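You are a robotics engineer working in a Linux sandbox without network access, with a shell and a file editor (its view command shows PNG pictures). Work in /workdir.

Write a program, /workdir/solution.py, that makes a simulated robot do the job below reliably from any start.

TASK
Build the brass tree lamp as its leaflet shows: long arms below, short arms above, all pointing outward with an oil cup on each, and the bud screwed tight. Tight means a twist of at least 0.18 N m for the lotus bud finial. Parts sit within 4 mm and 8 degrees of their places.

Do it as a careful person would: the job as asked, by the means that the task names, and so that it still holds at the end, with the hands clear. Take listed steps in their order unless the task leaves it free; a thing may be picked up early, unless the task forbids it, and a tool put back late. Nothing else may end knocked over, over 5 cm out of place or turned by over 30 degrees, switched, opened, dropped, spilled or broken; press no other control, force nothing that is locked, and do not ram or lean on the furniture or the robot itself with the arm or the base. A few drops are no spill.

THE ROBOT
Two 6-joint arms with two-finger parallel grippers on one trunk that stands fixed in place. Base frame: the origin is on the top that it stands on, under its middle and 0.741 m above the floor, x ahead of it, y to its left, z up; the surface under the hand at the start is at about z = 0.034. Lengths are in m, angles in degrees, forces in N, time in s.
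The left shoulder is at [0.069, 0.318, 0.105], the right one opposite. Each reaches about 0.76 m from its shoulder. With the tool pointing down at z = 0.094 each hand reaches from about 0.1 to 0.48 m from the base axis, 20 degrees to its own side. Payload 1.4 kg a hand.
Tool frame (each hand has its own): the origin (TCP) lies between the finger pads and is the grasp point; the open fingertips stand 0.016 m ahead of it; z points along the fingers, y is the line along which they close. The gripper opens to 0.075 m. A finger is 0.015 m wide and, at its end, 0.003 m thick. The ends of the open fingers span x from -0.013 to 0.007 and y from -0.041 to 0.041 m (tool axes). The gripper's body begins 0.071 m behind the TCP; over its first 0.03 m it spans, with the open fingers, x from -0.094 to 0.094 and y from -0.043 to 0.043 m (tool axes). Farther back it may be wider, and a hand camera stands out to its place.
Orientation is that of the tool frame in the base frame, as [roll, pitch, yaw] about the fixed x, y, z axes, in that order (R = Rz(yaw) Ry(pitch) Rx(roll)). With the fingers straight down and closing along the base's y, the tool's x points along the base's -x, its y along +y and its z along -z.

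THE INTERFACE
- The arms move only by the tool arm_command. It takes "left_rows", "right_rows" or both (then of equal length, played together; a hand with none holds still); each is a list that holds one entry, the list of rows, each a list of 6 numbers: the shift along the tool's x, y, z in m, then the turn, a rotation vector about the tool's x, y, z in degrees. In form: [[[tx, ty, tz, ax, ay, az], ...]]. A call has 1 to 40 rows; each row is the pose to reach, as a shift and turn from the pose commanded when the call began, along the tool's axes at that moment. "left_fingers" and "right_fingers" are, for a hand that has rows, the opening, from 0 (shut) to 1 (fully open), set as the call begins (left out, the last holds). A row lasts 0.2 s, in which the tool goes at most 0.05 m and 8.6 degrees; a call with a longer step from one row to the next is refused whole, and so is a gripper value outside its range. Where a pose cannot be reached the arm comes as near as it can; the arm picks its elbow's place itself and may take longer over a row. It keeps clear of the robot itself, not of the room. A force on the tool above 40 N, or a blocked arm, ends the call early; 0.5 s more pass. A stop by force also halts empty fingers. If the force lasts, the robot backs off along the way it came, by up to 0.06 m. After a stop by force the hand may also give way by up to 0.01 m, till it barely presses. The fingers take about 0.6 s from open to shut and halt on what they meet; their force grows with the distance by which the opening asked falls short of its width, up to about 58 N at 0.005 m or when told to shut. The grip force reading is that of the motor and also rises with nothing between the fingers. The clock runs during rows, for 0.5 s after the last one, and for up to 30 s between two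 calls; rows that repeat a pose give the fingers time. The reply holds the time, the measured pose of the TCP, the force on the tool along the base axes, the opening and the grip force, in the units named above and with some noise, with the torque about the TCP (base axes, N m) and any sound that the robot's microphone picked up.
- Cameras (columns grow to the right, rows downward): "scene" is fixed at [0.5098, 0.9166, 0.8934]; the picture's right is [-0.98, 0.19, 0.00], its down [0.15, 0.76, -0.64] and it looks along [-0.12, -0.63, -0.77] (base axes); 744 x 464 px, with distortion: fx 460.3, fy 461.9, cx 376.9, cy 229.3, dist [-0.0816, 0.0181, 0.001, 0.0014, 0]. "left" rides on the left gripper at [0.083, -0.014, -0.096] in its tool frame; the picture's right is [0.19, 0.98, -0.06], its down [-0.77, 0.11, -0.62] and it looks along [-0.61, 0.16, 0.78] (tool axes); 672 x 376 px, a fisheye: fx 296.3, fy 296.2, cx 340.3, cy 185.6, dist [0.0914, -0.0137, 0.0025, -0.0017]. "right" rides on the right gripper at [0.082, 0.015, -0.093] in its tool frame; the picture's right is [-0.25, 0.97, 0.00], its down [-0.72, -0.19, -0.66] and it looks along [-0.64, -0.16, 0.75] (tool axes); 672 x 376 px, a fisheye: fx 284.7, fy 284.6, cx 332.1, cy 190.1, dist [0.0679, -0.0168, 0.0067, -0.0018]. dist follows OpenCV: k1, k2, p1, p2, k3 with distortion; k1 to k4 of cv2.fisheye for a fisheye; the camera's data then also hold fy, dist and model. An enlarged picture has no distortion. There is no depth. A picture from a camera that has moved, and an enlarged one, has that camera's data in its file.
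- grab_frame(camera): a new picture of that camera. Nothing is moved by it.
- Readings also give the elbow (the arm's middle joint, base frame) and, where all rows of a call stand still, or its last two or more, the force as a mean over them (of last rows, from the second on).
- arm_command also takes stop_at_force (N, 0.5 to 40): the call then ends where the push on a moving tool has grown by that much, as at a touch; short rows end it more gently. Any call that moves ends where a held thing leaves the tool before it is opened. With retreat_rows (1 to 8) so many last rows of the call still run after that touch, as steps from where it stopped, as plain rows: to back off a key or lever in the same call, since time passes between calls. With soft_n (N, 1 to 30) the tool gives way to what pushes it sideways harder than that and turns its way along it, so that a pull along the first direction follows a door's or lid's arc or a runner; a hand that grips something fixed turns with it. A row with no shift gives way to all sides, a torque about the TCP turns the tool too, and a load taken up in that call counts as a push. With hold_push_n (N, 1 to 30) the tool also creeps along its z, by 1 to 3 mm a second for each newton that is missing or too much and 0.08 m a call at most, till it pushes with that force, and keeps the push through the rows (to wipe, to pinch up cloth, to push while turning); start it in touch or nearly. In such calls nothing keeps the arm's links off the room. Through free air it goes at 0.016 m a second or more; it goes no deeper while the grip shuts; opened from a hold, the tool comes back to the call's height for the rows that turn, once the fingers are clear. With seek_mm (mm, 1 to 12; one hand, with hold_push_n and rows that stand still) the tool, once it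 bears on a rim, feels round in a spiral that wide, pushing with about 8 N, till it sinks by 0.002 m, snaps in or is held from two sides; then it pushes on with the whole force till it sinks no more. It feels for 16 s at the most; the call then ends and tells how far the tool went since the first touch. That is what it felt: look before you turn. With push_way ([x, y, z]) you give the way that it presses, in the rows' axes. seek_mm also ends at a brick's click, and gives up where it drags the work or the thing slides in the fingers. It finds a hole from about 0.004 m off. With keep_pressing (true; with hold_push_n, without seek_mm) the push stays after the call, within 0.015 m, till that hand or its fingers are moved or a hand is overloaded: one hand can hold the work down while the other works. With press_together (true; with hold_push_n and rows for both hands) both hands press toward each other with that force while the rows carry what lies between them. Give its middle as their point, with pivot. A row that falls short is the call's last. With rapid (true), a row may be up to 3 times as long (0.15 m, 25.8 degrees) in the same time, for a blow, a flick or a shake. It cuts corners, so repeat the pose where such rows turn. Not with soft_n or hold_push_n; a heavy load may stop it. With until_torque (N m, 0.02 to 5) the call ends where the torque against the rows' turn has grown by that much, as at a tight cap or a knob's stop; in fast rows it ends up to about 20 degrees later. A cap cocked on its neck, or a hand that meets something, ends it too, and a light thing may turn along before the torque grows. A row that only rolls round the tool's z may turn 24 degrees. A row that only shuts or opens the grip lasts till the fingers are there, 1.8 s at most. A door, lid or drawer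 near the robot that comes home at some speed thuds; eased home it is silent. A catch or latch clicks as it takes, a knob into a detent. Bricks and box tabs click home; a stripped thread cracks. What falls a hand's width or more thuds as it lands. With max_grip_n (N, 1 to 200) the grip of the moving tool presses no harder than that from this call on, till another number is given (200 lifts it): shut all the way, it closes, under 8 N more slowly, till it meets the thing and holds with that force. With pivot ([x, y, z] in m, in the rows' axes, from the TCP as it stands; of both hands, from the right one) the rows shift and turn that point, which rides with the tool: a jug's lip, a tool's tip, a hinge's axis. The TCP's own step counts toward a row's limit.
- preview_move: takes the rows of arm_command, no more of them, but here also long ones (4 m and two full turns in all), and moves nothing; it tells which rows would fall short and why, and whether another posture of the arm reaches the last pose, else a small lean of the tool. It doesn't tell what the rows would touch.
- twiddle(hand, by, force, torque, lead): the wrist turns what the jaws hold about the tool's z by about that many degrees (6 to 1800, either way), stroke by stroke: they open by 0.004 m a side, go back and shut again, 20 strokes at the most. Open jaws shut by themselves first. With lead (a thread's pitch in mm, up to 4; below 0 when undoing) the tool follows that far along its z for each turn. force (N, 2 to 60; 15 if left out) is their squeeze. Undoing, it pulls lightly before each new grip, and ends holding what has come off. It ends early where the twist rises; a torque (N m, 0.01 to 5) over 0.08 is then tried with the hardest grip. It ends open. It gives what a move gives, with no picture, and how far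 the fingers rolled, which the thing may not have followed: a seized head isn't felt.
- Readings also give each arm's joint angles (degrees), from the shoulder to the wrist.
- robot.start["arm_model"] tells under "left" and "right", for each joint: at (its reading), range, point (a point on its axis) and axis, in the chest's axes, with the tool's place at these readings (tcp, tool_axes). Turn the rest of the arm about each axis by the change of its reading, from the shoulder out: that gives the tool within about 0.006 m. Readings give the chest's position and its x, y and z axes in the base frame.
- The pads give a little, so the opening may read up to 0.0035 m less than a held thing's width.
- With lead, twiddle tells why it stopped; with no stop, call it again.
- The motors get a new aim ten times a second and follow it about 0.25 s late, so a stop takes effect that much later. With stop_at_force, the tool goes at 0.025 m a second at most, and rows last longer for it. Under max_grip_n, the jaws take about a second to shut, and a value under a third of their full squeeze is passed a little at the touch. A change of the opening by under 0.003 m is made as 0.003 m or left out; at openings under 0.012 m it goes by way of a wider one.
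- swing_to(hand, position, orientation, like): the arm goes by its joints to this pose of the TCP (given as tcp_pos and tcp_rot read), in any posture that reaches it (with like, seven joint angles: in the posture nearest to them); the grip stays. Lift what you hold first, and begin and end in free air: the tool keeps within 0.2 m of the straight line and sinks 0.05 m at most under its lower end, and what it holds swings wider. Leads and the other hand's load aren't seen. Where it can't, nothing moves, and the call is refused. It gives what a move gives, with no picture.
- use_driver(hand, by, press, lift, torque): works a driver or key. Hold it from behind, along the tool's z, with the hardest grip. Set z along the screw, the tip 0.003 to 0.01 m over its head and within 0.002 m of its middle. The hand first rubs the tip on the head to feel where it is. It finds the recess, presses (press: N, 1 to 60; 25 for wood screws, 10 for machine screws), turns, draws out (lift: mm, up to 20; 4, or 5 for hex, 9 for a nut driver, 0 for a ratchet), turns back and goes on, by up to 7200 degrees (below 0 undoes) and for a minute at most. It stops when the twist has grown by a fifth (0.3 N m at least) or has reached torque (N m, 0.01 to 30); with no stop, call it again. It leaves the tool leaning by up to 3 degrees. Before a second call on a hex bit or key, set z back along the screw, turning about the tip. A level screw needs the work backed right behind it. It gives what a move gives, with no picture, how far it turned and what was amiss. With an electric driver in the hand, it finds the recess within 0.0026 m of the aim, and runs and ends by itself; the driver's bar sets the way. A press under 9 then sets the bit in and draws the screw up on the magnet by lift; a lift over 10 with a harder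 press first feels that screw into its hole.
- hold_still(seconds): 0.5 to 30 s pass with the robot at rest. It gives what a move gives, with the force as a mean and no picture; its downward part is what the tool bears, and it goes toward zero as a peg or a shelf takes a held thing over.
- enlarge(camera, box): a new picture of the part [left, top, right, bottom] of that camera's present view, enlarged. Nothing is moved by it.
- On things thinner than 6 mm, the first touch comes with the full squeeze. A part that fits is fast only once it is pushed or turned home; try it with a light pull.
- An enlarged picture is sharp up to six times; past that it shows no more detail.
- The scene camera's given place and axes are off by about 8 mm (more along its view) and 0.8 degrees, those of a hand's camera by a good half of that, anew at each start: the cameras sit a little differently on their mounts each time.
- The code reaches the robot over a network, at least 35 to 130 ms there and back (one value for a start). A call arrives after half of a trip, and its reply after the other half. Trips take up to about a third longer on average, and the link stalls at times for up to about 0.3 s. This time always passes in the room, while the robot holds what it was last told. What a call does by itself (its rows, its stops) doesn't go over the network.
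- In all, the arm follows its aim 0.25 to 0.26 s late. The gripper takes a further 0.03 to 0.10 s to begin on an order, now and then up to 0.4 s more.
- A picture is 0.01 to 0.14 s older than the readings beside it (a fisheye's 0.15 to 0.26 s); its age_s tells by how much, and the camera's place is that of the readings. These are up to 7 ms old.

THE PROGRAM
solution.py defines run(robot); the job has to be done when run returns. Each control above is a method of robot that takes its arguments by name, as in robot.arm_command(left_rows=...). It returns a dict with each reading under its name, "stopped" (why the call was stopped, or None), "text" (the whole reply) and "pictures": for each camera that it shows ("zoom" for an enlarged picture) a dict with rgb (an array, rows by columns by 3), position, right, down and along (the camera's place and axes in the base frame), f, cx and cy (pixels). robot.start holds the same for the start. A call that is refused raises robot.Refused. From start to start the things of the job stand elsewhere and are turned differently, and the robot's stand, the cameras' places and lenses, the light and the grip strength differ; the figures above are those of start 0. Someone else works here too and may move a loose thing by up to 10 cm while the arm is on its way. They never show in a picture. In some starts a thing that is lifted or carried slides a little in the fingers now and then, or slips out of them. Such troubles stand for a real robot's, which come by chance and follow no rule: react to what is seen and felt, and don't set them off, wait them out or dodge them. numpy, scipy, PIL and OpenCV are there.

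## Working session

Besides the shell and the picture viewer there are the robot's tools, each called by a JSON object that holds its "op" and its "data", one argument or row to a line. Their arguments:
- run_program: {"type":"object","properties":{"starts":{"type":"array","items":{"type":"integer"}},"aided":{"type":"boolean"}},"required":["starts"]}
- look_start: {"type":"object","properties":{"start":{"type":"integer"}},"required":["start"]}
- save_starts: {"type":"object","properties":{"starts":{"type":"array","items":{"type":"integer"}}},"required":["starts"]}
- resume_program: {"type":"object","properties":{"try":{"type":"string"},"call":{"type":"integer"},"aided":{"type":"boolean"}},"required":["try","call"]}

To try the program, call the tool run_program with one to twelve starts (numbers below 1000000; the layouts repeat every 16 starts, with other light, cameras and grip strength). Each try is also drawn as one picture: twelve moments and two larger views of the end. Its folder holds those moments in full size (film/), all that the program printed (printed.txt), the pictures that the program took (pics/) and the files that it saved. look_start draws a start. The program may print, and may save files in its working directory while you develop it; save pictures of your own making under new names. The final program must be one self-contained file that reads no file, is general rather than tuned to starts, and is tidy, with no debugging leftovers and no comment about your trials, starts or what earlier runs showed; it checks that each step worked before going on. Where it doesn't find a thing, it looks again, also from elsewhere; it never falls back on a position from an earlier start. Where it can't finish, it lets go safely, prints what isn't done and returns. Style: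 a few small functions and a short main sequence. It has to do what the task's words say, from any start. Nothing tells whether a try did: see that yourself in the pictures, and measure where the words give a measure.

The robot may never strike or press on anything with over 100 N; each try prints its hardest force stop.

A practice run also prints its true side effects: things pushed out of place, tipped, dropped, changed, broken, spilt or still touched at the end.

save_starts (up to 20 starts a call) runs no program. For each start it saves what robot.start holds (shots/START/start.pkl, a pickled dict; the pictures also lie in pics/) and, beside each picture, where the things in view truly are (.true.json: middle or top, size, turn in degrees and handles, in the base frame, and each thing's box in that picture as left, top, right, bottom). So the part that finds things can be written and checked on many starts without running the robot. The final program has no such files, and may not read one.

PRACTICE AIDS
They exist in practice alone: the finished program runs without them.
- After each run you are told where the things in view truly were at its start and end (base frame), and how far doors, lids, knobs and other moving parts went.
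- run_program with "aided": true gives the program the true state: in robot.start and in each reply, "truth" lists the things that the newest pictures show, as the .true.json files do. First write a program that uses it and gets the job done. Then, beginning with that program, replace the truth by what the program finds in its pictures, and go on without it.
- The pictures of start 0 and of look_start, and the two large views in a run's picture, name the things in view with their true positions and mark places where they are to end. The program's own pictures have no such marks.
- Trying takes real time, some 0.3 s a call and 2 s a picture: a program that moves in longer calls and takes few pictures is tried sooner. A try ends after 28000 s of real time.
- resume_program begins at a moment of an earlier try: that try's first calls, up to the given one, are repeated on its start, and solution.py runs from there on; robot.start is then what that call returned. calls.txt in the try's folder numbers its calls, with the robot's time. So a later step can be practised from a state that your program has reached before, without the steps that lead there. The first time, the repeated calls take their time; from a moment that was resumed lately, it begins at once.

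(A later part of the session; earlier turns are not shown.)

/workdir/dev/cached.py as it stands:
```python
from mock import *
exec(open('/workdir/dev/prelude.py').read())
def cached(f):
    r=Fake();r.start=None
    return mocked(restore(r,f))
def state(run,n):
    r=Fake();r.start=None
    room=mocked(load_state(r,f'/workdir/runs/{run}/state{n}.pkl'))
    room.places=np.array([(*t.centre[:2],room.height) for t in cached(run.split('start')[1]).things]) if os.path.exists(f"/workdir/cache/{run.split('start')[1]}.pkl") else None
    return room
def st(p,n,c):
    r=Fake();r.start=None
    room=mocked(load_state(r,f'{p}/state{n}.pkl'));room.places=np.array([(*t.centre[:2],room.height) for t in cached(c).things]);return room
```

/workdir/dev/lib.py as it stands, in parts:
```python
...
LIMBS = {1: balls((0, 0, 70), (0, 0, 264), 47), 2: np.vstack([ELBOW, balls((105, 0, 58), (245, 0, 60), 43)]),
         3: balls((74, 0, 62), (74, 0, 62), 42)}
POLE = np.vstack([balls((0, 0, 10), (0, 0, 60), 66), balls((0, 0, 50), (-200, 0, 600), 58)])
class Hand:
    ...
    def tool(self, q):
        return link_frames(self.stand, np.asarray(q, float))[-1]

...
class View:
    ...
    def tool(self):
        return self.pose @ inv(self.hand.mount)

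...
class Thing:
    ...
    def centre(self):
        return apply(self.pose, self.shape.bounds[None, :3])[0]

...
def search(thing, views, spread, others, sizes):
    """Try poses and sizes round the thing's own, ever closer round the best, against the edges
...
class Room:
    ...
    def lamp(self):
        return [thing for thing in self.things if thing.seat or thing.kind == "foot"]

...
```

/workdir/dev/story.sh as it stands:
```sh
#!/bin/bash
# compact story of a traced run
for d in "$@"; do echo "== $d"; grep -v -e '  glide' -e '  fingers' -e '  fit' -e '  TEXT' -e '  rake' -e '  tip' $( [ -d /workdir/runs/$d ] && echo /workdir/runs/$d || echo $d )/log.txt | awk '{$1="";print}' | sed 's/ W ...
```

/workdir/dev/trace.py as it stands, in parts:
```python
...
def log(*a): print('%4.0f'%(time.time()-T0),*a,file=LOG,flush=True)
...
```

```bash
cd /workdir; dev/story.sh 049_start65 049_start71 049_start72 049_start102 | fold -w 220; grep -h TEXT runs/049_start{65,71,72,102}/log.txt | cut -c1-260
```

```text
== 049_start65
|1,first_look,shelve foot,drag foot L |2,review_lamp,look_about,shelve foot,drag foot R |3,review_lamp,look_about,shelve foot,drag foot L |4,review_lamp,look_about,shelve spacer,pick spacer R,put_down R |5,shelve SA,pick
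 SX R,put_down R |6,shelve SA,pick cup R,put_down R |7,shelve SA,pick SA R,put_down R |8,pick LX R,ho,insL |9,pick LA L,insL |10,pick LA L,ho,insR |11,pick LA R,ho,insL |12,pick LA L,ho,ho,insL |13,pick cup R,insR |14,pi
ck cup L,insL |15,pick cup L,insL |16,pick cup L,insL |17,pick spacer L,insL |18,pick SX L,insL |19,pick SA R,ho,ho,insR |20,pick SA R,ho,insL |21,pick SA R,ho,insL |22,pick SA R,ho,insL |23,pick cup L,insL |24,pick cup 
R,insR |25,pick cup R,ho,ho,insR |26,pick cup R,!!cup has moved |27,pick cup R,ho,insL,!!cup does not slide on |28,insL,!!cup does not slide on |29,put_down L,pick cup L,insL |30,pick bud L,insL |31,screw_down |32,review
_lamp,look_about,
== 049_start71
|1,first_look,shelve SA,pick SA L,put_down L |2,shelve LA,drag LA L |3,look_about,shelve LA,pick LA L,put_down L |4,shelve LA,drag LA L |5,look_about,pick LX L,insL |6,pick LA L,ho,ho,ho,insR |7,pick LA L,ho,insR |8,pick
 LA L,ho,insR |9,pick LA L,ho,ho,insL |10,pick cup R,insR |11,pick cup R,insR |12,pick cup L,insL |13,pick cup L,insL |14,pick spacer L,insL |15,pick SX L,insL |16,pick SA L,insL |17,pick SA R,ho,insL |18,pick SA L,!!SA 
slipped from the fingers |19,look_about,pick SA L,ho,insR |20,pick SA R,ho,ho,ho,ho,!!no grip brings the SA to its place |21,ho,ho,ho,insL |22,pick cup R,insR |23,pick cup L,insL |24,pick cup L,insL |25,pick cup R,insR,!
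!R arm was stopped: out of reach |26,insR |27,pick bud L,insL |28,screw_down |29,review_lamp,look_about,
== 049_start72
|1,first_look,shelve bud,pick bud L,put_down L |2,shelve LA,pick LA L,put_down L,!!LA is not where it should be |3,look_about,shelve LA,drag LA L |4,look_about,shelve LA,drag LA L |5,look_about,pick LX L,ho,insR |6,pick 
LA L,insL |7,pick LA L,ho,insR |8,pick LA L,ho,ho,insL |9,pick LA L,ho,ho,insL |10,pick cup R,insR |11,pick cup L,insL |12,pick cup L,insL |13,pick cup R,insR |14,pick spacer L,insL |15,shelve SX,drag SX R |16,look_about
,pick SX L,insL |17,pick SA L,ho,ho,insL |18,pick SA R,ho,insL |19,pick SA R,ho,insL |20,pick SA L,ho,insR |21,pick cup L,insL |22,pick cup L,insL |23,pick cup R,insR |24,pick cup L,insL |25,pick bud L,insL |26,screw_dow
n |27,review_lamp,look_about,
== 049_start102
|1,first_look,shelve foot,drag foot L |2,review_lamp,look_about,shelve foot,drag foot L |3,review_lamp,look_about,shelve foot,drag foot L |4,review_lamp,look_about,shelve LA,drag LA L |5,look_about,pick LX R,insR,!!LX sl
ipped from the fingers |6,look_about,!!cup is not where it should be,pick LX R,insR |7,pick LA L,insL |8,pick LA L,insL |9,pick LA L,ho,ho,insL |10,pick LA L,ho,ho,insL |11,pick cup R,insR |12,pick cup L,insL |13,pick cu
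p L,insL |14,pick cup R,insR |15,pick spacer L,insL |16,pick SX L,insL |17,pick SA L,insL |18,pick SA L,insL |19,pick SA R,ho,insL |20,pick SA L,ho,insR |21,pick cup R,insR |22,pick cup L,!!L arm was stopped: out of reac
h,!!L arm was stopped: out of reach |23,pick cup L,!!cup is not where it should be |24,look_about,pick cup L,insL |25,pick cup L,!!L arm was stopped: out of reach,!!L arm was stopped: out of reach |26,pick cup L,!!L arm 
was stopped: out of reach,!!L arm was stopped: out of reach |27,pick cup R,!!cup slipped from the fingers |28,look_about,pick cup L,ho,insR |29,shelve cup,drag cup L |30,look_about,shelve cup,drag cup L |31,look_about,lo
ok_about,pick cup L,ho,insR |32,pick bud R,ho,insL |33,screw_down |34,review_lamp,look_about,
5021     TEXT ['stopped in row 3 (left hand): the torque grew by the amount asked; the commanded pose is now the measured one'] [-20.3, 8.4, -15.5, 76.9, 15.2, -34.8] [38.7, 52.6, -25.1, 39.6, 27.6, 88.6]
2233     TEXT ['stopped in row 6 (left hand): the held thing left the tool; the commanded pose is now the measured one'] [-45.2, 43.2, -28.6, 53.0, 7.3, -8.7] [3.4, -42.1, 0.2, 61.6, -3.3, 1.6]
2933     TEXT ["right hand out of reach, approached as far as the arm can: row 12 (row 12: the arm can't take that pose from this posture; short by 0.012 m and 3.0 degrees)"] [61.5, 45.8, -67.6, 63.2, 6.7, -10.7] [23.2, -26.8, 23.1, 75.4, -24.9, -8.0]
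4099     TEXT ['stopped in row 9 (left hand): the torque grew by the amount asked; the commanded pose is now the measured one'] [-15.1, 5.2, -5.9, 65.6, 2.6, -5.7] [45.4, 39.3, 5.8, -0.6, 25.4, 60.1]
4424     TEXT ['stopped in row 8 (left hand): the torque grew by the amount asked; the commanded pose is now the measured one'] [-12.9, 0.7, -4.0, 69.6, 6.3, -11.7] [43.0, 57.2, -32.1, 46.1, 33.0, 92.7]
 821     TEXT ['heard: thud', 'stopped in row 5 (right hand): the held thing left the tool; the commanded pose is now the measured one'] [51.1, 40.3, -40.7, 32.9, 27.8, -27.6] [5.5, -37.0, 29.9, 64.1, -19.4, -22.2]
2496     TEXT ["left hand out of reach, approached as far as the arm can: row 5 (row 5: the arm would meet the robot's body; short by 0.011 m and 0.0 degrees)"] [-78.0, -5.0, 46.5, 73.8, 16.0, 31.4] [-0.1, -41.7, -0.4, 62.1, 0.2, -0.3]
2497     TEXT ['left hand out of reach, approached as far as the arm can: row 8 (row 8: joint 4 at its end (1 is at the shoulder); short by 0.01 m and 0.0 degrees)'] [-80.0, -7.2, 35.7, 87.2, 15.5, 29.6] [-0.1, -41.7, -0.4, 62.1, 0.2, -0.3]
2641     TEXT ["left hand out of reach, approached as far as the arm can: row 5 (row 5: the arm would meet the robot's body; short by 0.007 m and 0.0 degrees)"] [-78.4, -5.3, 46.2, 74.3, 15.8, 31.1] [-0.6, -41.6, -0.5, 62.5, 0.5, 0.2]
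2642     TEXT ['left hand out of reach, approached as far as the arm can: row 7 (row 7: joint 4 at its end (1 is at the shoulder); short by 0.011 m and 0.0 degrees)'] [-80.2, -7.4, 35.9, 86.9, 15.4, 29.5] [-0.6, -41.6, -0.5, 62.5, 0.5, 0.2]
2654     TEXT ["left hand out of reach, approached as far as the arm can: row 4 (row 4: the arm would meet the robot's body; short by 0.005 m and 0.0 degrees)"] [-78.5, -5.4, 46.2, 74.3, 15.7, 30.9] [-0.6, -41.6, -0.5, 62.5, 0.5, 0.2]
2656     TEXT ['left hand out of reach, approached as far as the arm can: row 7 (row 7: joint 4 at its end (1 is at the shoulder); short by 0.003 m and 0.0 degrees)'] [-80.2, -7.4, 35.8, 87.1, 15.5, 29.6] [-0.6, -41.6, -0.5, 62.5, 0.5, 0.2]
2684     TEXT ['stopped in row 9 (right hand): the held thing left the tool; the commanded pose is now the measured one'] [80.5, 18.7, 19.9, 0.9, 12.2, -100.5] [-0.1, -41.9, -0.1, 62.5, -0.1, 0.3]
4850     TEXT ['stopped in row 4 (left hand): the torque grew by the amount asked; the commanded pose is now the measured one'] [-28.5, -6.7, 1.5, 75.9, 15.9, -38.0] [44.2, 44.5, -11.7, 37.4, 39.4, 25.2]
```

```bash
cd /workdir; awk '/WORK 27 /,/WORK 28 /' runs/049_start65/log.txt | cut -c1-170 | head -40; echo; awk '/WORK 22 /,/WORK 32 /' runs/049_start102/log.txt | grep -v -e settle -e ' tip ' | cut -c1-170 | head -120
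```

```text
3013 WORK 27 t 2333.7 cpu 481 MB 701
3017 pick cup right
3020     fingers right 56.0 -> 55.9 0.1 F [1.1 0.2 0.4]
3024   fit184 cup q0.96 [-2.4  2.3  0.1] [ 0.1 -0.1 -0.2]
3026     glide settle [-0.3 -2.   0.8] [-0.1 -0.  -0.2] z44.8 F [-1.  -1.   0.5] T [ 0.01 -0.01 -0.01]
3027     glide settle [0.3 0.3 0.9] [ 0.2 -0.2  0.2] z44.9 F [-0.5 -0.3  0.6] T [ 0.02 -0.03  0.03]
3028     glide settle [-0.5  1.1 -0.4] [ 0.2 -0.2 -0. ] z43.6 F [-1.5 -1.2 -0.8] T [-0.03 -0.02 -0.01]
3029     glide settle [-0.4 -1.2 -2.6] [-0.2  0.3 -0.2] z41.4 F [0.8 1.1 0.7] T [-0.02 -0.03  0.01]
3035     glide pick [-0.5 -0.6 -2.1] [-0.1  0.3  0.1] z26.6 F [1.4 0.6 1. ] T [0.02 0.   0.01]
3036   fit185 cup q0.91 [-0.1  0.4  0.9] [0.  0.  0.1]
3037     fingers right 0.0 -> 41.4 58.4 F [1.9 1.1 1.5]
3043     glide pick [-0.9 -1.5 -4. ] [-0.4  0.3 -0. ] z93.0 F [ 0.4 -0.4 -0.3] T [-0.03 -0.02 -0.03]
3044   fit186 cup q0.93 [ 0.3 -0.5  0. ] [ 0.1 -0.9  0.6]
3044 hand_over cup right
3046     fingers left 36.0 -> 35.9 0.0 F [ 0.   0.2 -1. ]
3056   fit187 cup q0.92 [-0.3  1.7 -0.6] [-0.5 -0.   0.5]
3059     glide settle [-0.6  0.1 -0.3] [-0.   0.   0.1] z331.4 F [-0.4 -0.4 -0.7] T [-0.03  0.    0.02]
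3061     glide hand_over [-2.1 -0.8  0.2] [ 0.1  0.1 -0.2] z324.5 F [ 0.5 -0.1 -1.3] T [-0.02 -0.01  0.01]
3062     fingers left 0.0 -> 20.7 57.6 F [ 0.3 -0.5 -0.8]
3064     fingers right 50.4 -> 50.4 0.1 F [-0.3  1.6  0.8]
3068     glide hand_over [-0.5 -2.1  0.2] [ 0.  -0.1 -0. ] z351.1 F [-0.2  0.   0.3] T [-0.02  0.03 -0.02]
3070   fit188 cup q0.94 [-0.4 -0.6 -0.9] [ 1.1  0.2 -0.5]
3070 insert left cup
3081   fit189 cup q0.91 [ 0.2 -0.1  0.1] [-0.   0.   0.9] short arm q0.83 [-1.9 -3.  -0.3] [-0.2 -0.2 -0.5]
3084     glide settle [-1.9  0.7 -2.1] [0.6 0.4 0.3] z218.2 F [ 0.2 -0.2 -0.6] T [0.04 0.04 0.  ]
3086     glide settle [-0.1 -0.8 -1. ] [ 0.1  0.1 -0.2] z219.3 F [-0.3  0.   0.5] T [0.   0.03 0.  ]
3088     glide settle [ 0.1 -0.1  0.4] [-0.1 -0.2 -0.1] z220.7 F [-1.3 -0.5 -0.4] T [ 0.    0.   -0.01]
3093     glide slide_on [ 1.2  0.1 -0.8] [-0.3  0.  -0.2] z212.5 F [ 0.7  1.1 -0.7] T [0.02 0.   0.05]
3097     glide slide_on [ 1.1 -1.3  2.3] [-0.7 -0.5 -0.4] z211.1 F [0.9 0.6 1.1] T [ 0.01  0.05 -0.02]
3101     glide slide_on [ 1.4 -2.3  5.3] [-1.1 -1.2 -0.6] z209.6 F [1.  0.2 2.1] T [ 0.   -0.04  0.02]
3109     glide slide_on [ 1.3 -0.9  5. ] [-1.  -1.1 -0.5] z209.3 F [-0.9  0.6  0.6] T [ 0.03 -0.03  0.01]
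3115     glide slide_on [ 0.2 -0.2  1.5] [-0.3 -0.4 -0.1] z213.8 F [-0.2 -1.5 -0.3] T [-0.02  0.01  0.01]
3122     glide slide_on [ 1.1 -0.2  6.2] [-1.  -0.9 -0.3] z210.6 F [0.6 1.1 0.2] T [ 0.   -0.04 -0.01]
3126     glide slide_on [ 0.  -0.9  1.4] [-0.3 -0.1 -0.3] z214.9 F [-0.8  0.1 -0.2] T [0.04 0.   0.04]
3133     glide slide_on [ 0.2 -1.3  6.3] [-1.4 -1.  -0.6] z210.6 F [-1.2  0.6  0.5] T [-0.03  0.01  0.03]
3140     glide slide_on [-0.2 -0.6  1. ] [-0.3 -0.2 -0.2] z214.6 F [-0.8 -0.3  0.6] T [-0.03 -0.03  0.  ]
3147     glide slide_on [ 0.4 -0.8  5.4] [-0.7 -1.4 -0.8] z209.7 F [ 0.3 -0.5  0.9] T [-0.02 -0.05  0.01]
3152     glide slide_on [-0.3  0.7  0.6] [-0.3 -0.1 -0. ] z213.3 F [1.4 0.8 0.6] T [-0.02  0.01  0.03]
3159     glide slide_on [ 0.7 -0.5  5.2] [-0.8 -1.3 -0.1] z209.6 F [1.1 1.6 2.6] T [ 0.03 -0.01  0.  ]
3164     glide slide_on [ 0.2 -0.9  0.6] [-0.3 -0.   0. ] z213.1 F [-0.6  0.5 -0.1] T [0.02 0.01 0.  ]

2474 WORK 22 t 1783.0 cpu 437 MB 742
2484 pick cup left
2490     fingers left 55.0 -> 54.7 0.1 F [-0.5 -0.5  1.1]
2495   fit161 cup q0.98 [-0.   0.2  0.7] [-0.  -0.  -0.2]
2496 SETBACK the left arm was stopped: out of reach
2496     TEXT ["left hand out of reach, approached as far as the arm can: row 5 (row 5: the arm would meet the robot's body; short by 0.011 m and 0.0 degrees)"] [-78.0, -
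2496     fingers left 55.0 -> 54.7 0.0 F [0.3 0.6 1. ]
2497 SETBACK the left arm was stopped: out of reach
2497     TEXT ['left hand out of reach, approached as far as the arm can: row 8 (row 8: joint 4 at its end (1 is at the shoulder); short by 0.01 m and 0.0 degrees)'] [-80
2497 WORK 23 t 1808.3 cpu 447 MB 742
2507 pick cup left
2511     fingers left 33.0 -> 32.8 0.1 F [ 1.5 -0.3  0.1]
2517   fit162 cup q0.97 [ 0.3 -1.   0.2] [-0.6  0.7 -0.5]
2525     glide pick [4.1 2.6 8.3] [ 0.9 -1.5 -0.2] z40.2 F [-4.  -1.4  0.8] T [0.01 0.04 0.01]
2526   fit163 cup q0.04 [-2.1 -1.7  0. ] [ 0.  -0.1 -0. ]
2526   fit164 cup q0.14 [-9.6 -7.5  0.2] [0.1 0.5 0.3]
2526   fit165 cup q0.13 [-9.9 -7.1  0.4] [0.7 0.8 1.3]
2526   fit166 cup q0.12 [-10.7  -6.3   0.8] [ 1.6  1.3 -1.8]
2526   fit167 cup q0.39 [-28.8  -0.7  -7.6] [ 7.3 13.7 -0.5]
2526   fit168 cup q0.28 [-32.3   6.1  -3.6] [ 1.9 -0.5  3.1]
2526 SETBACK the cup is not where it should be
2527     fingers left 33.0 -> 32.6 0.1 F [-2.6  0.4  1.7]
2529     glide let_go [-0.2 -0.2 -2.3] [ 0.   0.3 -0. ] z106.7 F [-0.6  0.1 -0.6] T [0.04 0.   0.  ]
2529 WORK 24 t 1845.8 cpu 459 MB 742
2529 look_about
2565 pick cup left
2570     fingers left 55.0 -> 54.7 0.1 F [0.2 0.6 0.6]
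2573   fit169 cup q0.96 [-1.5  2.3  0.3] [-0.7  1.5  0.1]
2580     glide pick [0.1 0.2 2.3] [ 0.2 -0.2  0. ] z27.9 F [-1.7 -0.9 -0.7] T [0.01 0.   0.02]
2581   fit170 cup q0.94 [ 1.1 -2.7  0.6] [-0.  -0.1  0. ]
2582     fingers left 0.0 -> 39.8 51.1 F [1.8 1.5 1.6]
2585     glide pick [-1.2 -0.7  0.4] [-0.1  0.2  0.1] z95.7 F [-1.9 -0.7  0.2] T [-0.03  0.01 -0.04]
2586   fit171 cup q0.89 [0.2 0.  0.9] [ 0.1 -0.2 -0.8]
2586 insert left cup
2596   fit172 cup q0.88 [ 0.3 -0.6 -0.1] [0.1 0.1 1.4] short arm q0.87 [-1.1  0.1 -0.6] [-0.1 -0.1 -0.5]
2606     glide slide_on [-0.5 -0.1 -0.1] [ 0.  0. -0.] z229.3 F [1.1 0.4 1.1] T [-0.02  0.02 -0.01]
2609     glide slide_on [-0.5  0.6 -0.5] [0.1 0.2 0.1] z224.6 F [ 1.1 -1.5 -0.4] T [ 0.03  0.05 -0.01]
2612     glide slide_on [0.4 0.3 0.9] [-0.1 -0.1  0.1] z221.7 F [1.5 0.2 1.7] T [ 0.03  0.03 -0.02]
2617   fit173 cup q0.88 [-0.2  0.6  0.4] [ 0.  -0.   0.3] short arm q0.75 [ 0.5  0.8 -0.5] [-0.4 -0.2  0.2]
2620     fingers left 47.8 -> 47.7 0.0 F [0.8 0.1 1.3]
2622     glide let_go [ 1.7 -0.1  2.2] [-0.2 -0.4  0.1] z291.0 F [-0.8 -0.1 -0.6] T [ 0.03 -0.02  0.  ]
2624   fit174 cup q0.94 [-0.2 -0.  -0.3] [0.1 0.2 0.1] short arm q0.78 [-0.1  0.  -0.4] [ 0.  -0.4  0.1]
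2624 WORK 25 t 1939.6 cpu 475 MB 742
2631 pick cup left
2636     fingers left 55.0 -> 54.7 0.1 F [-0.2 -0.3 -0.2]
2640   fit175 cup q0.98 [-0.1  0.7 -0. ] [ 0.  -0.  -0.1]
2641 SETBACK the left arm was stopped: out of reach
2641     TEXT ["left hand out of reach, approached as far as the arm can: row 5 (row 5: the arm would meet the robot's body; short by 0.007 m and 0.0 degrees)"] [-78.4, -
2641     fingers left 55.0 -> 54.7 0.1 F [-0.2  0.9  0.5]
2642 SETBACK the left arm was stopped: out of reach
2642     TEXT ['left hand out of reach, approached as far as the arm can: row 7 (row 7: joint 4 at its end (1 is at the shoulder); short by 0.011 m and 0.0 degrees)'] [-8
2642 WORK 26 t 1961.9 cpu 482 MB 742
2649 pick cup left
2652     fingers left 55.0 -> 54.7 0.1 F [-0.1 -1.  -1. ]
2653   fit176 cup q0.98 [ 0.4 -0.2  0. ] [ 0.  -0.  -0.1]
2654 SETBACK the left arm was stopped: out of reach
2654     TEXT ["left hand out of reach, approached as far as the arm can: row 4 (row 4: the arm would meet the robot's body; short by 0.005 m and 0.0 degrees)"] [-78.5, -
2655     fingers left 55.0 -> 54.7 0.0 F [-0.6  0.   0.7]
2656 SETBACK the left arm was stopped: out of reach
2656     TEXT ['left hand out of reach, approached as far as the arm can: row 7 (row 7: joint 4 at its end (1 is at the shoulder); short by 0.003 m and 0.0 degrees)'] [-8
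2656 WORK 27 t 1975.4 cpu 489 MB 742
2662 pick cup right
2669     fingers right 31.0 -> 31.0 0.1 F [-0.3 -0.3  0.9]
2675   fit177 cup q0.97 [ 0.8 -1.1 -0.7] [ 0.3 -0.4 -0.1]
2680     glide pick [0.7 0.5 0.7] [ 0.1 -0.1 -0.2] z29.1 F [-1.1 -0.9  0.5] T [-0.01  0.03  0.  ]
2681   fit178 cup q0.95 [-1.2  0.5  0.1] [0.1 0.  0.6]
2682     fingers right 0.0 -> 3.8 51.4 F [ 0.6  1.  -0.2]
2684 SETBACK the cup slipped from the fingers
2684     TEXT ['stopped in row 9 (right hand): the held thing left the tool; the commanded pose is now the measured one'] [80.5, 18.7, 19.9, 0.9, 12.2, -100.5] [-0.1, -41
2684 WORK 28 t 2011.1 cpu 497 MB 742
2684 look_about
2730 pick cup left
2735     fingers left 35.0 -> 34.7 0.1 F [-0.3  0.3 -1.1]
2741   fit179 cup q0.90 [ 0.5 -0.1  3.2] [ 0.1 -0.  -0.3]
2745     glide pick [ 0.3 -0.   0.1] [ 0.1 -0.1  0.1] z13.4 F [ 0.4 -0.6  0.5] T [0.04 0.01 0.01]
2746   fit180 cup q0.92 [-0.4 -0.8  0.1] [-0.1  0.   0. ]
2747     fingers left 0.0 -> 20.9 51.1 F [ 0.4 -0.4  0.3]
2751     glide pick [ 0.1 -0.1 -1.2] [-0.1 -0.1  0.1] z82.2 F [0.1 0.7 0.2] T [-0.01  0.   -0.01]
2752   fit181 cup q0.89 [-0.  -0.   0.2] [1.7 0.  1.6]
2752 hand_over cup left
2754     fingers right 55.0 -> 54.7 0.1 F [ 0.1  0.  -0.6]
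2775   fit182 cup q0.85 [-2.3 -0.6 -1.4] [ 0.3  0.1 -0.1]
2782     glide hand_over [-0.6 -0.9 -0.2] [-0.1  0.2  0.2] z239.6 F [ 0.1  0.3 -0.5] T [-0.03 -0.03  0.  ]
2784     fingers right 0.0 -> 38.9 51.2 F [ 0.  -0.6 -0.1]
2786     fingers left 29.9 -> 30.2 0.1 F [-0.2 -0.1 -0.3]
2789     glide hand_over [-3.1  1.1 -3.4] [ 0.4  0.5 -0.3] z301.8 F [ 0.7 -0.7  1.7] T [ 0.02 -0.02 -0.03]
2791   fit183 cup q0.90 [ 0.2 -0.2 -1.2] [ 1.2 -0.1  1.3]
2791 insert right cup
2803   fit184 cup q0.63 [0.5 0.3 0.1] [ 0.3 -0.   1.5] short arm q0.88 [ 2.5 -4.8  0.3] [ 0.3  0.  -3.5]
2803   fit185 cup q0.70 [0.5 0.4 0.1] [0.2 0.  3. ] short arm q0.85 [ 1.3 -4.5  0.6] [ 0.2 -0.1 -4.8]
2804   fit186 cup q0.87 [0.5 0.3 0.1] [ 0.3 -0.   1.3] short arm q0.87 [ 1.8 -3.   0. ] [ 0.4 -0.3 -5.6]
2807     glide line_up [ 0.6 -1.4 -2.6] [-0.5  0.2 -0.2] z247.5 F [-0.7  0.5  0.6] T [-0.01  0.01 -0.02]
2809   fit187 cup q0.66 [-0.1  0.1 -0.2] [-0.1 -0.   0.1] short arm q0.89 [-1.7  1.3  0.4] [ 0.   0.1 -1. ]
2809   fit188 cup q0.88 [-0.1  0.1 -0.2] [-0.1 -0.2 -1.2] short arm q0.88 [-1.7  0.9  0.5] [-0.   0.1 -0.7]
2823     glide slide_on [-0.5  0.1  1.5] [ 0.1  0.  -0. ] z232.2 F [0.5 0.4 0.4] T [0.   0.02 0.05]
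2826     glide slide_on [ 0.1 -0.7  1.9] [-0.   0.1 -0.1] z228.3 F [0.6 0.9 0.1] T [-0.03 -0.01 -0.03]
2829     glide slide_on [ 0.1 -0.   1.3] [ 0.1  0.  -0.1] z223.4 F [0.6 0.9 0.8] T [-0.02  0.03  0.02]
2833   fit189 cup q0.80 [0.1 1.3 0.3] [ 0.7 -0.4  1.1] short arm q0.77 [-0.7  0.7 -0.5] [-0.1 -0.6 -0.5]
2834     fingers right 46.9 -> 46.6 0.1 F [-0.3  0.3  0.8]
2837     glide let_go [0.2 0.9 2.2] [ 0.5 -0.2  0.1] z285.3 F [-0.4 -0.9 -1.2] T [0.02 0.02 0.  ]
2838   fit190 cup q0.61 [ 1.6 -1.2 -0.2] [-2.9 -2.6 -0.1] short arm q0.80 [ 0.1 -0.5 -0.3] [-0.4 -0.2  0.8]
2839   fit191 cup q0.95 [-0.1 -0.3 -0.6] [-1.   0.8 -0.6] short arm q0.79 [ 0.  -0.5  1.5] [-0.2  0.2  0.8]
2839 WORK 29 t 2154.1 cpu 523 MB 742
2842 shelve cup
2888 drag cup left
2904     fingers left 0.0 -> 0.0 37.9 F [ 0.1 -0.2  0.8]
2908   fit192 cup q0.90 [-1.  -0.6  2.3] [ 0.1 -0.  -0.3]
2915     rake from h 32.2 [ 2. 14.] [ 2. 61.] [  2.  33.  -4.  72. -12. -28.]
2915     glide rake [-0.9 -0.4  0. ] [-0.  0.  0.] z41.0 F [0.6 0.1 0.8] T [ 0.01  0.04 -0.03]
2926     glide drag [  0.1  -0.5 -13. ] [ 0.2 -0.  -0. ] z83.0 F [-0.8  0.5 -0.4] T [ 0.03 -0.01  0.  ]
2926 WORK 30 t 2210.3 cpu 568 MB 742
2926 look_about
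2963 shelve cup
3015 drag cup left
3029     fingers left 0.0 -> 0.0 37.4 F [ 0.3 -0.6 -1.1]
3039     rake from h 35.1 [-31.  54.] [-60. 138.] [ 12.  34.  -0.  72. -30. -12.]
3040     glide rake [-0.3 -0.3  1.1] [-0.2 -0.  -0. ] z43.0 F [0.4 0.2 0.4] T [-0.01  0.03 -0.02]
3047     glide drag [  1.1   3.8 -32.9] [-0.1  0.   0.1] z65.7 F [-0.4  0.4  0.4] T [-0.02  0.    0.02]
3047 WORK 31 t 2303.4 cpu 627 MB 742
3047 look_about
```

```bash
cd /workdir/dev; export OMP_NUM_THREADS=1; grep -n fit ../runs/049_start65/log.txt | sed -n '189,193p' | cut -c1-150;  grep -n fit ../runs/049_start64/log.txt | sed -n '180,184p' | cut -c1-150; python3 fits.py 049_start65 189 190 049_start64 180 181 -full -bare; grep -n "def show" -A8 off.py; cat ../src/50_shapes.py
```

```text
832:3081   fit189 cup q0.91 [ 0.2 -0.1  0.1] [-0.   0.   0.9] short arm q0.83 [-1.9 -3.  -0.3] [-0.2 -0.2 -0.5]
864:3255   fit190 cup q0.92 [-0.  -0.  -0.1] [ 0.1  0.  -0.2] short arm q0.79 [-0.3  0.5 -0.2] [ 0.  -0.  -1.6]
915:3515   fit191 cup q0.16 [  8.6 -10.7  -0.1] [4.  2.  5.3]
916:3516   fit192 cup q0.22 [ 13.5 -17.4  -4.1] [-1.5 -0.1 -0.8]
917:3516   fit193 cup q0.24 [ 13.5 -17.3 -10. ] [-2.6  2.6 -2.8]
687:2796   fit180 cup q0.87 [ 0.  -0.   0.4] [-0.1 -0.4  0.3] short arm q0.85 [ 1.9  1.2 -0.2] [-0.1 -0.2 -0.9]
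721:3006   fit181 cup q0.89 [ 0.1 -0.1  0.1] [ 0.   0.2 -0.5] short arm q0.84 [-1.4 -0.3  1. ] [ 0.1 -0.   0.8]
759:3236   fit182 cup q0.93 [-2.3  0.5 -4.9] [ 5.5 -7.3  2.4]
762:3244   fit183 cup q0.93 [ 0.4 -0.9 -0.6] [-0.1 -0.  -0.1]
768:3251   fit184 cup q0.87 [-0.4  1.4  0.7] [ 0.1 -0.1  0.1]
18:def show(ims,cols,w): mont([np.ascontiguousarray(i[...,::-1]) if i.ndim==3 else cv2.cvtColor(i,cv2.COLOR_GRAY2BGR) for i in ims],'/workdir/view/m.png',cols,w)
19-def load_close(d='/workdir/runs/012_start12/'):
20-    room,views,truth=load_survey(d+'survey.pkl');h,poses,errs=pickle.load(open(d+'poses.pkl','rb'));room.height=h
21-    for hd,e in zip(room.hands,errs): hd.set_errors(e)
22-    for v,p in zip(views,poses): v.pose=p
23-    zs=[]
24-    for i,t,p in pickle.load(open(d+'zooms.pkl','rb')):
25-        v=View(views[i].hand,p);v.pose=views[i].pose;v.truth=t;v.station=i;zs.append(v)
26-    return room,views,zs,truth
# ---------------------------------------------------------------- shapes, as rings of points in mm

def loft(outline, profile):
    """The outline, scaled and raised as each (scale, height) of the profile says."""
    return np.array([np.c_[np.multiply(outline, k), np.full(len(outline), z)] for k, z in profile])


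def polygon(count, angle=0):
    return turn(Z, angle + np.arange(count) * 360 / count)[:, :2, 0]


ROUND, SQUARE = polygon(28), polygon(4, 45) / np.sqrt(2)


def slab(length, width, height, rounding):
    corners = [c * [length - 2 * rounding, width - 2 * rounding] + rounding * polygon(16, 90 * i)[:5]
               for i, c in enumerate(SQUARE)]
    return loft(np.vstack(corners), [(1, 0), (1, height)])


def bends(*way):
    return CubicSpline(np.linspace(0, 1, len(way)), [(x, 0, z) for x, z in way])


LONG_ARM = bends((0.5, 6), (5.9, 14.9), (13.9, 18.2), (30.3, 18), (46, 11.1), (59.3, 7.5), (75.6, 8.8),
                 (83.6, 14.1), (88, 23))
SHORT_ARM = bends((0.5, 6), (5.1, 13), (11, 18), (19.2, 18.4), (25.8, 13.8), (33.9, 8), (44.5, 8.2),
                  (50.5, 12.3), (54, 23))


def refine(rows, step):
    """More rows between the given ones, so that no point moves more than a step between two."""
    return np.concatenate([np.linspace(a, b, int(norm(b - a, axis=-1).max() / step) + 2)
                           for a, b in zip(rows, rows[1:])])


def faces(rings):
    """Outward normals of a loft's sides, and the normals of its rings."""
    after = np.roll(rings, -1, 1)
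    sides = unit(np.cross(after[1:] - rings[:-1], rings[1:] - after[:-1]))
    lids = unit(np.cross(rings, after).sum(1))
    return sides, lids * np.sign(lids[0] @ (rings[1] - rings[0]).mean(0))


class Shape:
    """A body made of lofts. `drawn` lofts only add edges; `filling` ones only add volume."""

    def __init__(self, lofts, drawn=(), filling=()):
        self.size, self.solids, edges, skin = 1, [], [], []
        for rings in (MM * rings for rings in [*lofts, *drawn]):
            sides, lids = faces(rings)
            capped = np.concatenate([0 * sides[:1] - lids[0], sides, 0 * sides[:1] + lids[-1]])
            edges += [np.stack([rings, np.roll(rings, -1, 1), capped[:-1], capped[1:]], 2),
                      np.stack([rings[:-1], rings[1:], np.roll(sides, 1, 1), sides], 2)]
        self.edges = np.concatenate([e.reshape(-1, 4, 3) for e in edges])
        for rings in (MM * rings for rings in [*lofts, *filling]):
            (sides, lids), centres = faces(rings), rings.mean(1, keepdims=True)
            normals = np.concatenate([sides, -lids[:-1, None], lids[1:, None]], 1)
            anchors = np.concatenate([rings[:-1], centres[:-1], centres[1:]], 1)
            self.solids.append((normals, (normals * anchors).sum(-1)))
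            closed = refine(np.concatenate([0 * rings[:1] + centres[0], rings,
                                            0 * rings[:1] + centres[-1]]), 1.5 * MM).swapaxes(0, 1)
            skin.append(refine(np.concatenate([closed, closed[:1]]), 1.5 * MM).reshape(-1, 3))
        self.skin = thin(np.vstack(skin), 1.5 * MM)
        self.cloud = thin(self.skin, 2 * MM if np.ptp(self.skin) < 0.15 else 3 * MM)
        middle = (self.skin.min(0) + self.skin.max(0)) / 2
        self.bounds = np.r_[middle, norm(self.skin - middle, axis=1).max()]
        self.hull = thin(self.skin[ConvexHull(self.skin).vertices], 3 * MM)
        self.balls = np.insert(thin(self.skin, 9 * MM), 3, 2 * MM, axis=1)

    def sized(self, factor):
        shape = copy(self)
        for name in ("size", "skin", "cloud", "bounds", "hull", "balls"):
            setattr(shape, name, getattr(self, name) * factor)
        shape.edges = self.edges * np.array([factor, factor, 1, 1])[:, None]
        shape.solids = [(normals, offsets * factor) for normals, offsets in self.solids]
        return shape

    def hides(self, points, eye):
        """Whether the body lies between each point and the eye."""
        hidden = np.zeros(len(points), bool)
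        for normals, offsets in self.solids:
            depth, rate = offsets[..., None] - 0.2 * MM - normals @ points.T, normals @ (eye - points).T
            way = depth / (rate + 1e-15)
            enter, leave = np.where(rate < 0, way, 0).max(1), np.where(rate < 0, 1, way).min(1)
            hidden |= (enter < leave).any(0)
        return hidden

    def outline(self, eye, step):
        """Points a step apart on the edges that show to an eye, the ways square to those edges
        and to the line of sight, and which of the points lie on the silhouette."""
        a, b, left, right = self.edges.swapaxes(0, 1)
        seen = [(normal * (eye - a)).sum(1) > 0 for normal in (left, right)]
        rim = seen[0] != seen[1]
        lengths = norm(b - a, axis=1) * (rim | seen[0] & ((left * right).sum(1) < 0.8))
        marks = np.arange(step / 2, lengths.sum() - step / 4, step)
        i = np.searchsorted(np.cumsum(lengths), marks)
        points = b[i] + (a - b)[i] * ((np.cumsum(lengths)[i] - marks) / lengths[i])[:, None]
        return points, unit((b - a)[i]), rim[i]


def cross_shape(length, hub, bore, socket):
    height, half, tip = 22, 8.2, length / 2
    lobe = np.vstack([[(hub / 2, -half)], [tip - 2, 2 - half] + 2 * polygon(16, -90)[:5]])
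    lobe = np.vstack([lobe, lobe[::-1] * [1, -1], [(hub / 2, hub / 2)]])
    quarters = turn(Z, [0, 90, 180, 270])[:, :2, :2]
    holes = [bore * SQUARE] + [8.5 * SQUARE + socket * R[:, 0] for R in quarters]
    outlines = [np.vstack([lobe @ R.T for R in quarters])] + [hole[::-1] for hole in holes]
    return Shape([], [loft(outline, [(1, 0), (1, height)]) for outline in outlines],
                 [slab(length, 2 * half, height, 2), slab(2 * half, length, height, 2),
                  loft(SQUARE, [(hub, 0), (hub, height)])])


def arm_shape(curve):
    tube = [curve(t) + 4.2 * polygon(16) @ [Y, np.cross(unit(curve(t, 1)), Y)] for t in np.linspace(0, 1, 25)]
    pin = loft(ROUND, [(4, 20), (10.5, 25), (10.5, 28), (3.5, 28), (3.5, 34.4), (1, 40)])
    return Shape([loft(SQUARE, [(5, -21), (8, -19.5), (8, 0), (10, 0), (10, 9)]), np.array(tube),
                  pin + curve(1) * X])


def make_shapes():
    half = [(12.4, 0), (12.4, 3), (11.3, 7.7), (11.3, 20), (11.7, 21), (16.1, 25.5), (16.9, 29.5)]
    return {
        "foot": Shape([
            loft(polygon(64), [(75.5, -0.5), (75.5, 6.7), (66.1, 11.6), (48.4, 20.8), (20, 30.7)]),
            loft(ROUND, [(20, 31), (13, 39), (21, 48), (19, 51.3), (12, 57), (16, 63), (16, 66)]),
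            loft(SQUARE, [(12, 66), (12, 142.9), (8, 145.0)]),
            loft(polygon(4) / np.sqrt(2), [(8, 144), (8, 167.7), (5.7, 168.9)]),
            loft(ROUND, [(2.9, 168), (2.9, 182.3), (2, 184)])]),
        "large cross": cross_shape(54.5, 21.8, 12.8, 19),
        "small cross": cross_shape(50, 17.0, 8.8, 16.8),
        "long arm": arm_shape(LONG_ARM),
        "short arm": arm_shape(SHORT_ARM),
        "cup": Shape([loft(ROUND, [(11.5, 0), (11.5, 2), (8, 6), (8, 12), (15, 16), (19.5, 22),
                                   (20.0, 28.9), (21.3, 31)])],
                     [loft(ROUND[::-1], [(18, 24), (18.5, 31)])]),
        "spacer": Shape([loft(ROUND, half + [(r, 59 - z) for r, z in half[-2::-1]])],
                        [loft(8.5 * ROUND[::-1], [(1, 0), (1, 59)])]),
        "bud": Shape([loft(ROUND, [(10.3, 0), (10.4, 15), (8.4, 15.5), (7.4, 23.6), (10.5, 28),
                                   (15.1, 36), (15.5, 45.3), (11.7, 55.2), (4.8, 65.4), (1.4, 73.3)])],
                     [loft(ROUND[::-1], [(3, 0), (3, 10)])]),
        "large block": Shape([slab(180, 124, 24.0, 0.5)]),
        "small block": Shape([slab(180, 90, 24.0, 0.5)]),
    }
```

View /workdir/view/m.png

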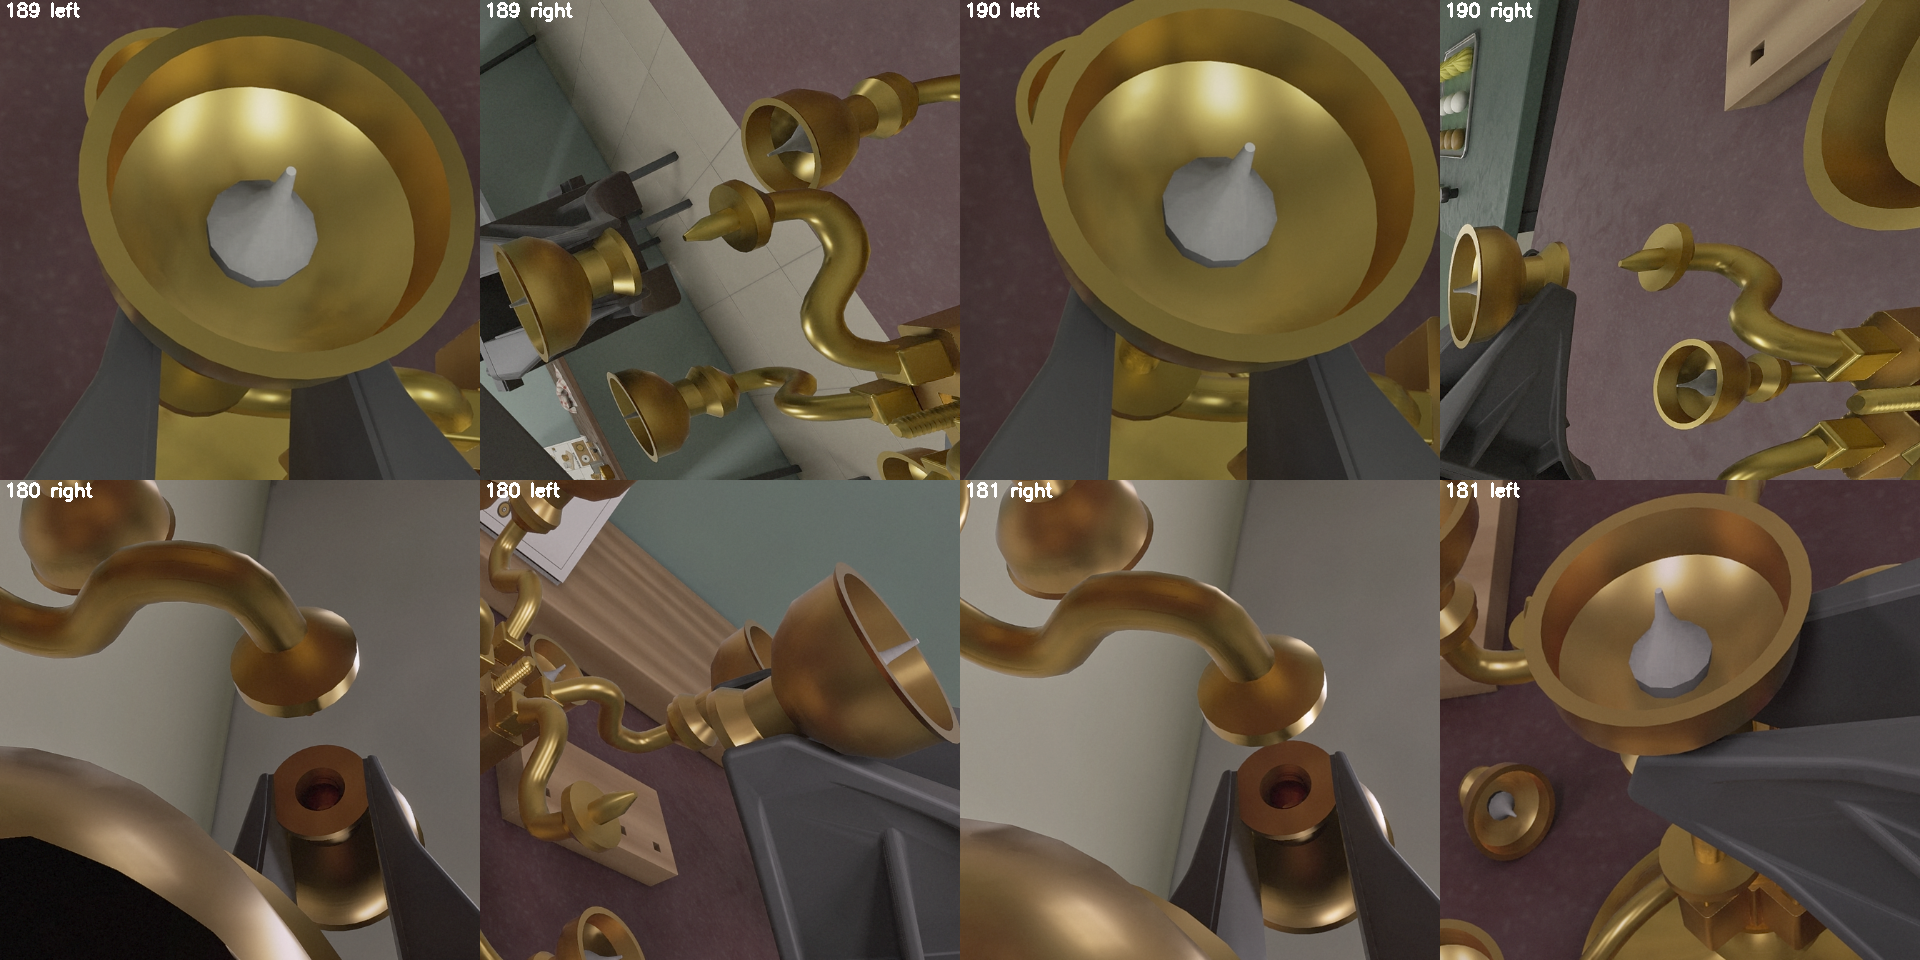

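```bash
cd /workdir/dev; export OMP_NUM_THREADS=1; timeout 300 python3 - <<'E'
from cached import *
import re,glob
room=st('/workdir/runs/049_start102',22,24)
for t in room.loose: print(t.kind,(t.centre*1e3).round(0))
print(room.lamp[0].centre.round(3),[h.errors[:12].round(3) for h in room.hands])
for f in sorted(glob.glob('/workdir/runs/*/log.txt')):
    for l in open(f):
        if "robot's body" in l and 'TEXT' in l:
            m=re.findall(r'\[([-\d., ]+)\]',l)
            if len(m)<2: continue
            name='left' if 'left hand out' in l else 'right';h=room.hands[name=='right']
            q=np.array(eval(m[-2]));qm=np.array(eval(m[-1]))
            body=h.body(q,0.055);front=body[:-sum(map(len, LIMBS.values()))]
            def g(a,b):
                d=cdist(a[:,:3],b[:,:3])-a[:,3:]-b[:,3];i,j=np.unravel_index(d.argmin(),d.shape);return '%.0f'%(d.min()*1e3),(a[i]*1e3).round(0).astype(int).tolist()
            print(f.split('/')[3],name,q.round(0),re.search(r'short by ([\d.]+)',l).group(1),'pole',g(body,POLE),'base',g(front,h.base),'matebase',g(body,h.mate.base)[0],'tcp',(h.tool(q)[:3,3]*1e3).round(0))
E
```

```text
cup [150. 241.   9.]
bud [112.  47.   9.]
cup [742. 465.  10.]
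cup [376. 254.   7.]
[0.32 0.18 0.09] [array([ 0.  , -0.  , -0.  ,  0.04, -0.95,  0.06,  0.06,  0.06,  0.34, -0.38, -0.34,  0.83]), array([ 0.01, -0.  , -0.  , -0.01, -0.88, -0.17, -0.17, -0.2 ,  0.52,  1.22,  0.48,  2.29])]
029_start20 left [ 65. -15.  58.  56. -10. -35.] 0.004 pole ('191', [40, 258, 360, 47]) base ('11', [112, 366, 39, 7]) matebase 473 tcp [149. 364.  10.]
030_start18 right [ 75.  30.   9.   5.  22. -20.] 0.007 pole ('93', [157, 84, 35, 21]) base ('262', [157, 84, 35, 21]) matebase 22 tcp [147. 217.  33.]
030_start18 right [ 75.  29.  10.   5.  22. -20.] 0.004 pole ('88', [156, 78, 40, 21]) base ('256', [156, 78, 40, 21]) matebase 24 tcp [146. 210.  38.]
030_start18 right [ 75.  30.   9.   5.  22. -20.] 0.004 pole ('91', [157, 81, 38, 21]) base ('259', [157, 81, 38, 21]) matebase 24 tcp [147. 213.  36.]
030_start18 right [ 75.  29.   9.   6.  23. -20.] 0.003 pole ('92', [159, 80, 40, 21]) base ('258', [159, 80, 40, 21]) matebase 26 tcp [147. 212.  39.]
030_start18 right [ 75.  31.   8.   6.  23. -21.] 0.008 pole ('95', [160, 84, 35, 21]) base ('262', [160, 84, 35, 21]) matebase 22 tcp [147. 216.  33.]
030_start18 right [ 75.  30.   8.   6.  23. -21.] 0.009 pole ('96', [161, 83, 36, 21]) base ('261', [161, 83, 36, 21]) matebase 23 tcp [148. 214.  33.]
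030_start18 right [ 75.  30.   8.   7.  24. -22.] 0.003 pole ('96', [161, 82, 38, 21]) base ('261', [161, 82, 38, 21]) matebase 24 tcp [147. 214.  36.]
030_start18 right [ 75.  30.   9.   6.  24. -22.] 0.004 pole ('95', [161, 81, 38, 21]) base ('260', [161, 81, 38, 21]) matebase 23 tcp [147. 213.  36.]
030_start18 right [ 75.  30.   8.   6.  24. -22.] 0.004 pole ('95', [162, 81, 38, 21]) base ('260', [162, 81, 38, 21]) matebase 23 tcp [147. 212.  36.]
030_start18 right [ 75.  31.   8.   7.  24. -22.] 0.011 pole ('97', [163, 84, 36, 21]) base ('263', [163, 84, 36, 21]) matebase 22 tcp [147. 215.  34.]
039_start35 right [ 73.  31.  24. -24. -19.  83.] 0.0 pole ('85', [161, 30, 164, 43]) base ('278', [175, 85, 129, 36]) matebase 22 tcp [234. 224.  31.]
039_start41 right [ 95. -36.  57.  58. -24.  54.] 0.005 pole ('51', [43, -112, 223, 42]) base ('18', [71, -200, 129, 20]) matebase 304 tcp [  83. -165.   44.]
039_start41 right [ 97. -37.  55.  62. -24.  56.] 0.003 pole ('53', [36, -115, 234, 42]) base ('18', [85, -207, 117, 13]) matebase 311 tcp [  78. -167.   55.]
039_start41 right [ 95. -36.  56.  60. -23.  54.] 0.006 pole ('54', [44, -112, 230, 42]) base ('19', [71, -201, 136, 20]) matebase 307 tcp [  82. -166.   50.]
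039_start41 right [ 95. -36.  56.  60. -23.  54.] 0.006 pole ('54', [44, -112, 231, 42]) base ('19', [71, -201, 136, 20]) matebase 308 tcp [  82. -166.   51.]
039_start41 right [ 95. -36.  55.  61. -23.  54.] 0.008 pole ('52', [42, -110, 232, 42]) base ('20', [69, -199, 138, 20]) matebase 307 tcp [  80. -166.   53.]
039_start41 right [ 96. -36.  54.  62. -23.  55.] 0.003 pole ('54', [40, -112, 236, 42]) base ('20', [85, -206, 119, 13]) matebase 310 tcp [  78. -167.   57.]
039_start41 right [ 95. -35.  56.  60. -23.  54.] 0.007 pole ('51', [43, -109, 229, 42]) base ('20', [70, -199, 135, 20]) matebase 305 tcp [  80. -165.   50.]
039_start41 right [ 97. -36.  54.  64. -23.  56.] 0.005 pole ('53', [37, -112, 238, 42]) base ('19', [83, -207, 122, 13]) matebase 312 tcp [  76. -167.   60.]
039_start43 right [ 89.  33.   4.  24. -43.  49.] 0.004 pole ('37', [35, -44, 333, 42]) base ('304', [31, 137, 26, 21]) matebase 34 tcp [158. 177.  24.]
040_start50 right [ 75.  30.   9.   5.  23. -21.] 0.008 pole ('93', [158, 82, 35, 21]) base ('259', [158, 82, 35, 21]) matebase 21 tcp [146. 213.  32.]
040_start50 right [ 75.  29.  11.   2.  24. -21.] 0.007 pole ('93', [159, 81, 32, 21]) base ('259', [159, 81, 32, 21]) matebase 21 tcp [145. 213.  34.]
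041_start46 left [-58. -39.  58.  66. -40.  81.] 0.004 pole ('78', [69, 129, 66, 3]) base ('7', [83, 213, 129, 20]) matebase 319 tcp [ 60. 160.  57.]
041_start46 left [-132.  -29.   55.   69.   40.  -98.] 0.009 pole ('57', [18, 116, 145, 13]) base ('16', [26, 211, 104, 13]) matebase 317 tcp [ 29. 159.  52.]
041_start46 left [-59. -29.  54.  70. -40.  99.] 0.005 pole ('69', [63, 123, 67, 3]) base ('16', [76, 206, 109, 13]) matebase 313 tcp [ 62. 155.  58.]
041_start46 left [-59. -28.  54.  70. -40. 100.] 0.01 pole ('68', [63, 121, 70, 3]) base ('18', [77, 204, 106, 13]) matebase 311 tcp [ 62. 153.  55.]
041_start46 left [-133.  -38.   58.   66.   40.  -84.] 0.006 pole ('63', [13, 123, 151, 13]) base ('8', [19, 219, 129, 20]) matebase 323 tcp [ 31. 162.  57.]
041_start46 left [-58. -31.  55.  70. -40.  96.] 0.004 pole ('72', [65, 124, 68, 3]) base ('14', [73, 208, 109, 13]) matebase 315 tcp [ 62. 157.  58.]
041_start46 left [-133.  -27.   54.   72.   39. -103.] 0.004 pole ('58', [-73, 156, 204, 42]) base ('16', [23, 213, 107, 13]) matebase 319 tcp [ 28. 161.  56.]
041_start46 left [-101.  -33.   58.   52.   16.  -52.] 0.007 pole ('30', [21, 103, 217, 42]) base ('24', [65, 169, 17, 2]) matebase 286 tcp [ 43. 150.  32.]
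043_start73 left [-58. -34.  60.  60. -41.  84.] 0.004 pole ('70', [75, 117, 61, 3]) base ('17', [90, 202, 116, 20]) matebase 306 tcp [ 66. 148.  45.]
043_start86 left [-72. -15.  50.  71.  11.  37.] 0.005 pole ('89', [132, 84, 181, 42]) base ('10', [103, 227, 96, 10]) matebase 287 tcp [145. 232.  55.]
049_start102 left [-78.  -5.  46.  74.  16.  31.] 0.011 pole ('51', [111, 61, 157, 42]) base ('16', [122, 248, 51, 2]) matebase 253 tcp [145. 227.  61.]
049_start102 left [-78.  -5.  46.  74.  16.  31.] 0.007 pole ('52', [109, 60, 159, 42]) base ('16', [121, 247, 52, 2]) matebase 254 tcp [144. 226.  63.]
049_start102 left [-78.  -5.  46.  74.  16.  31.] 0.005 pole ('51', [109, 60, 160, 42]) base ('16', [120, 247, 52, 2]) matebase 254 tcp [143. 226.  63.]
```

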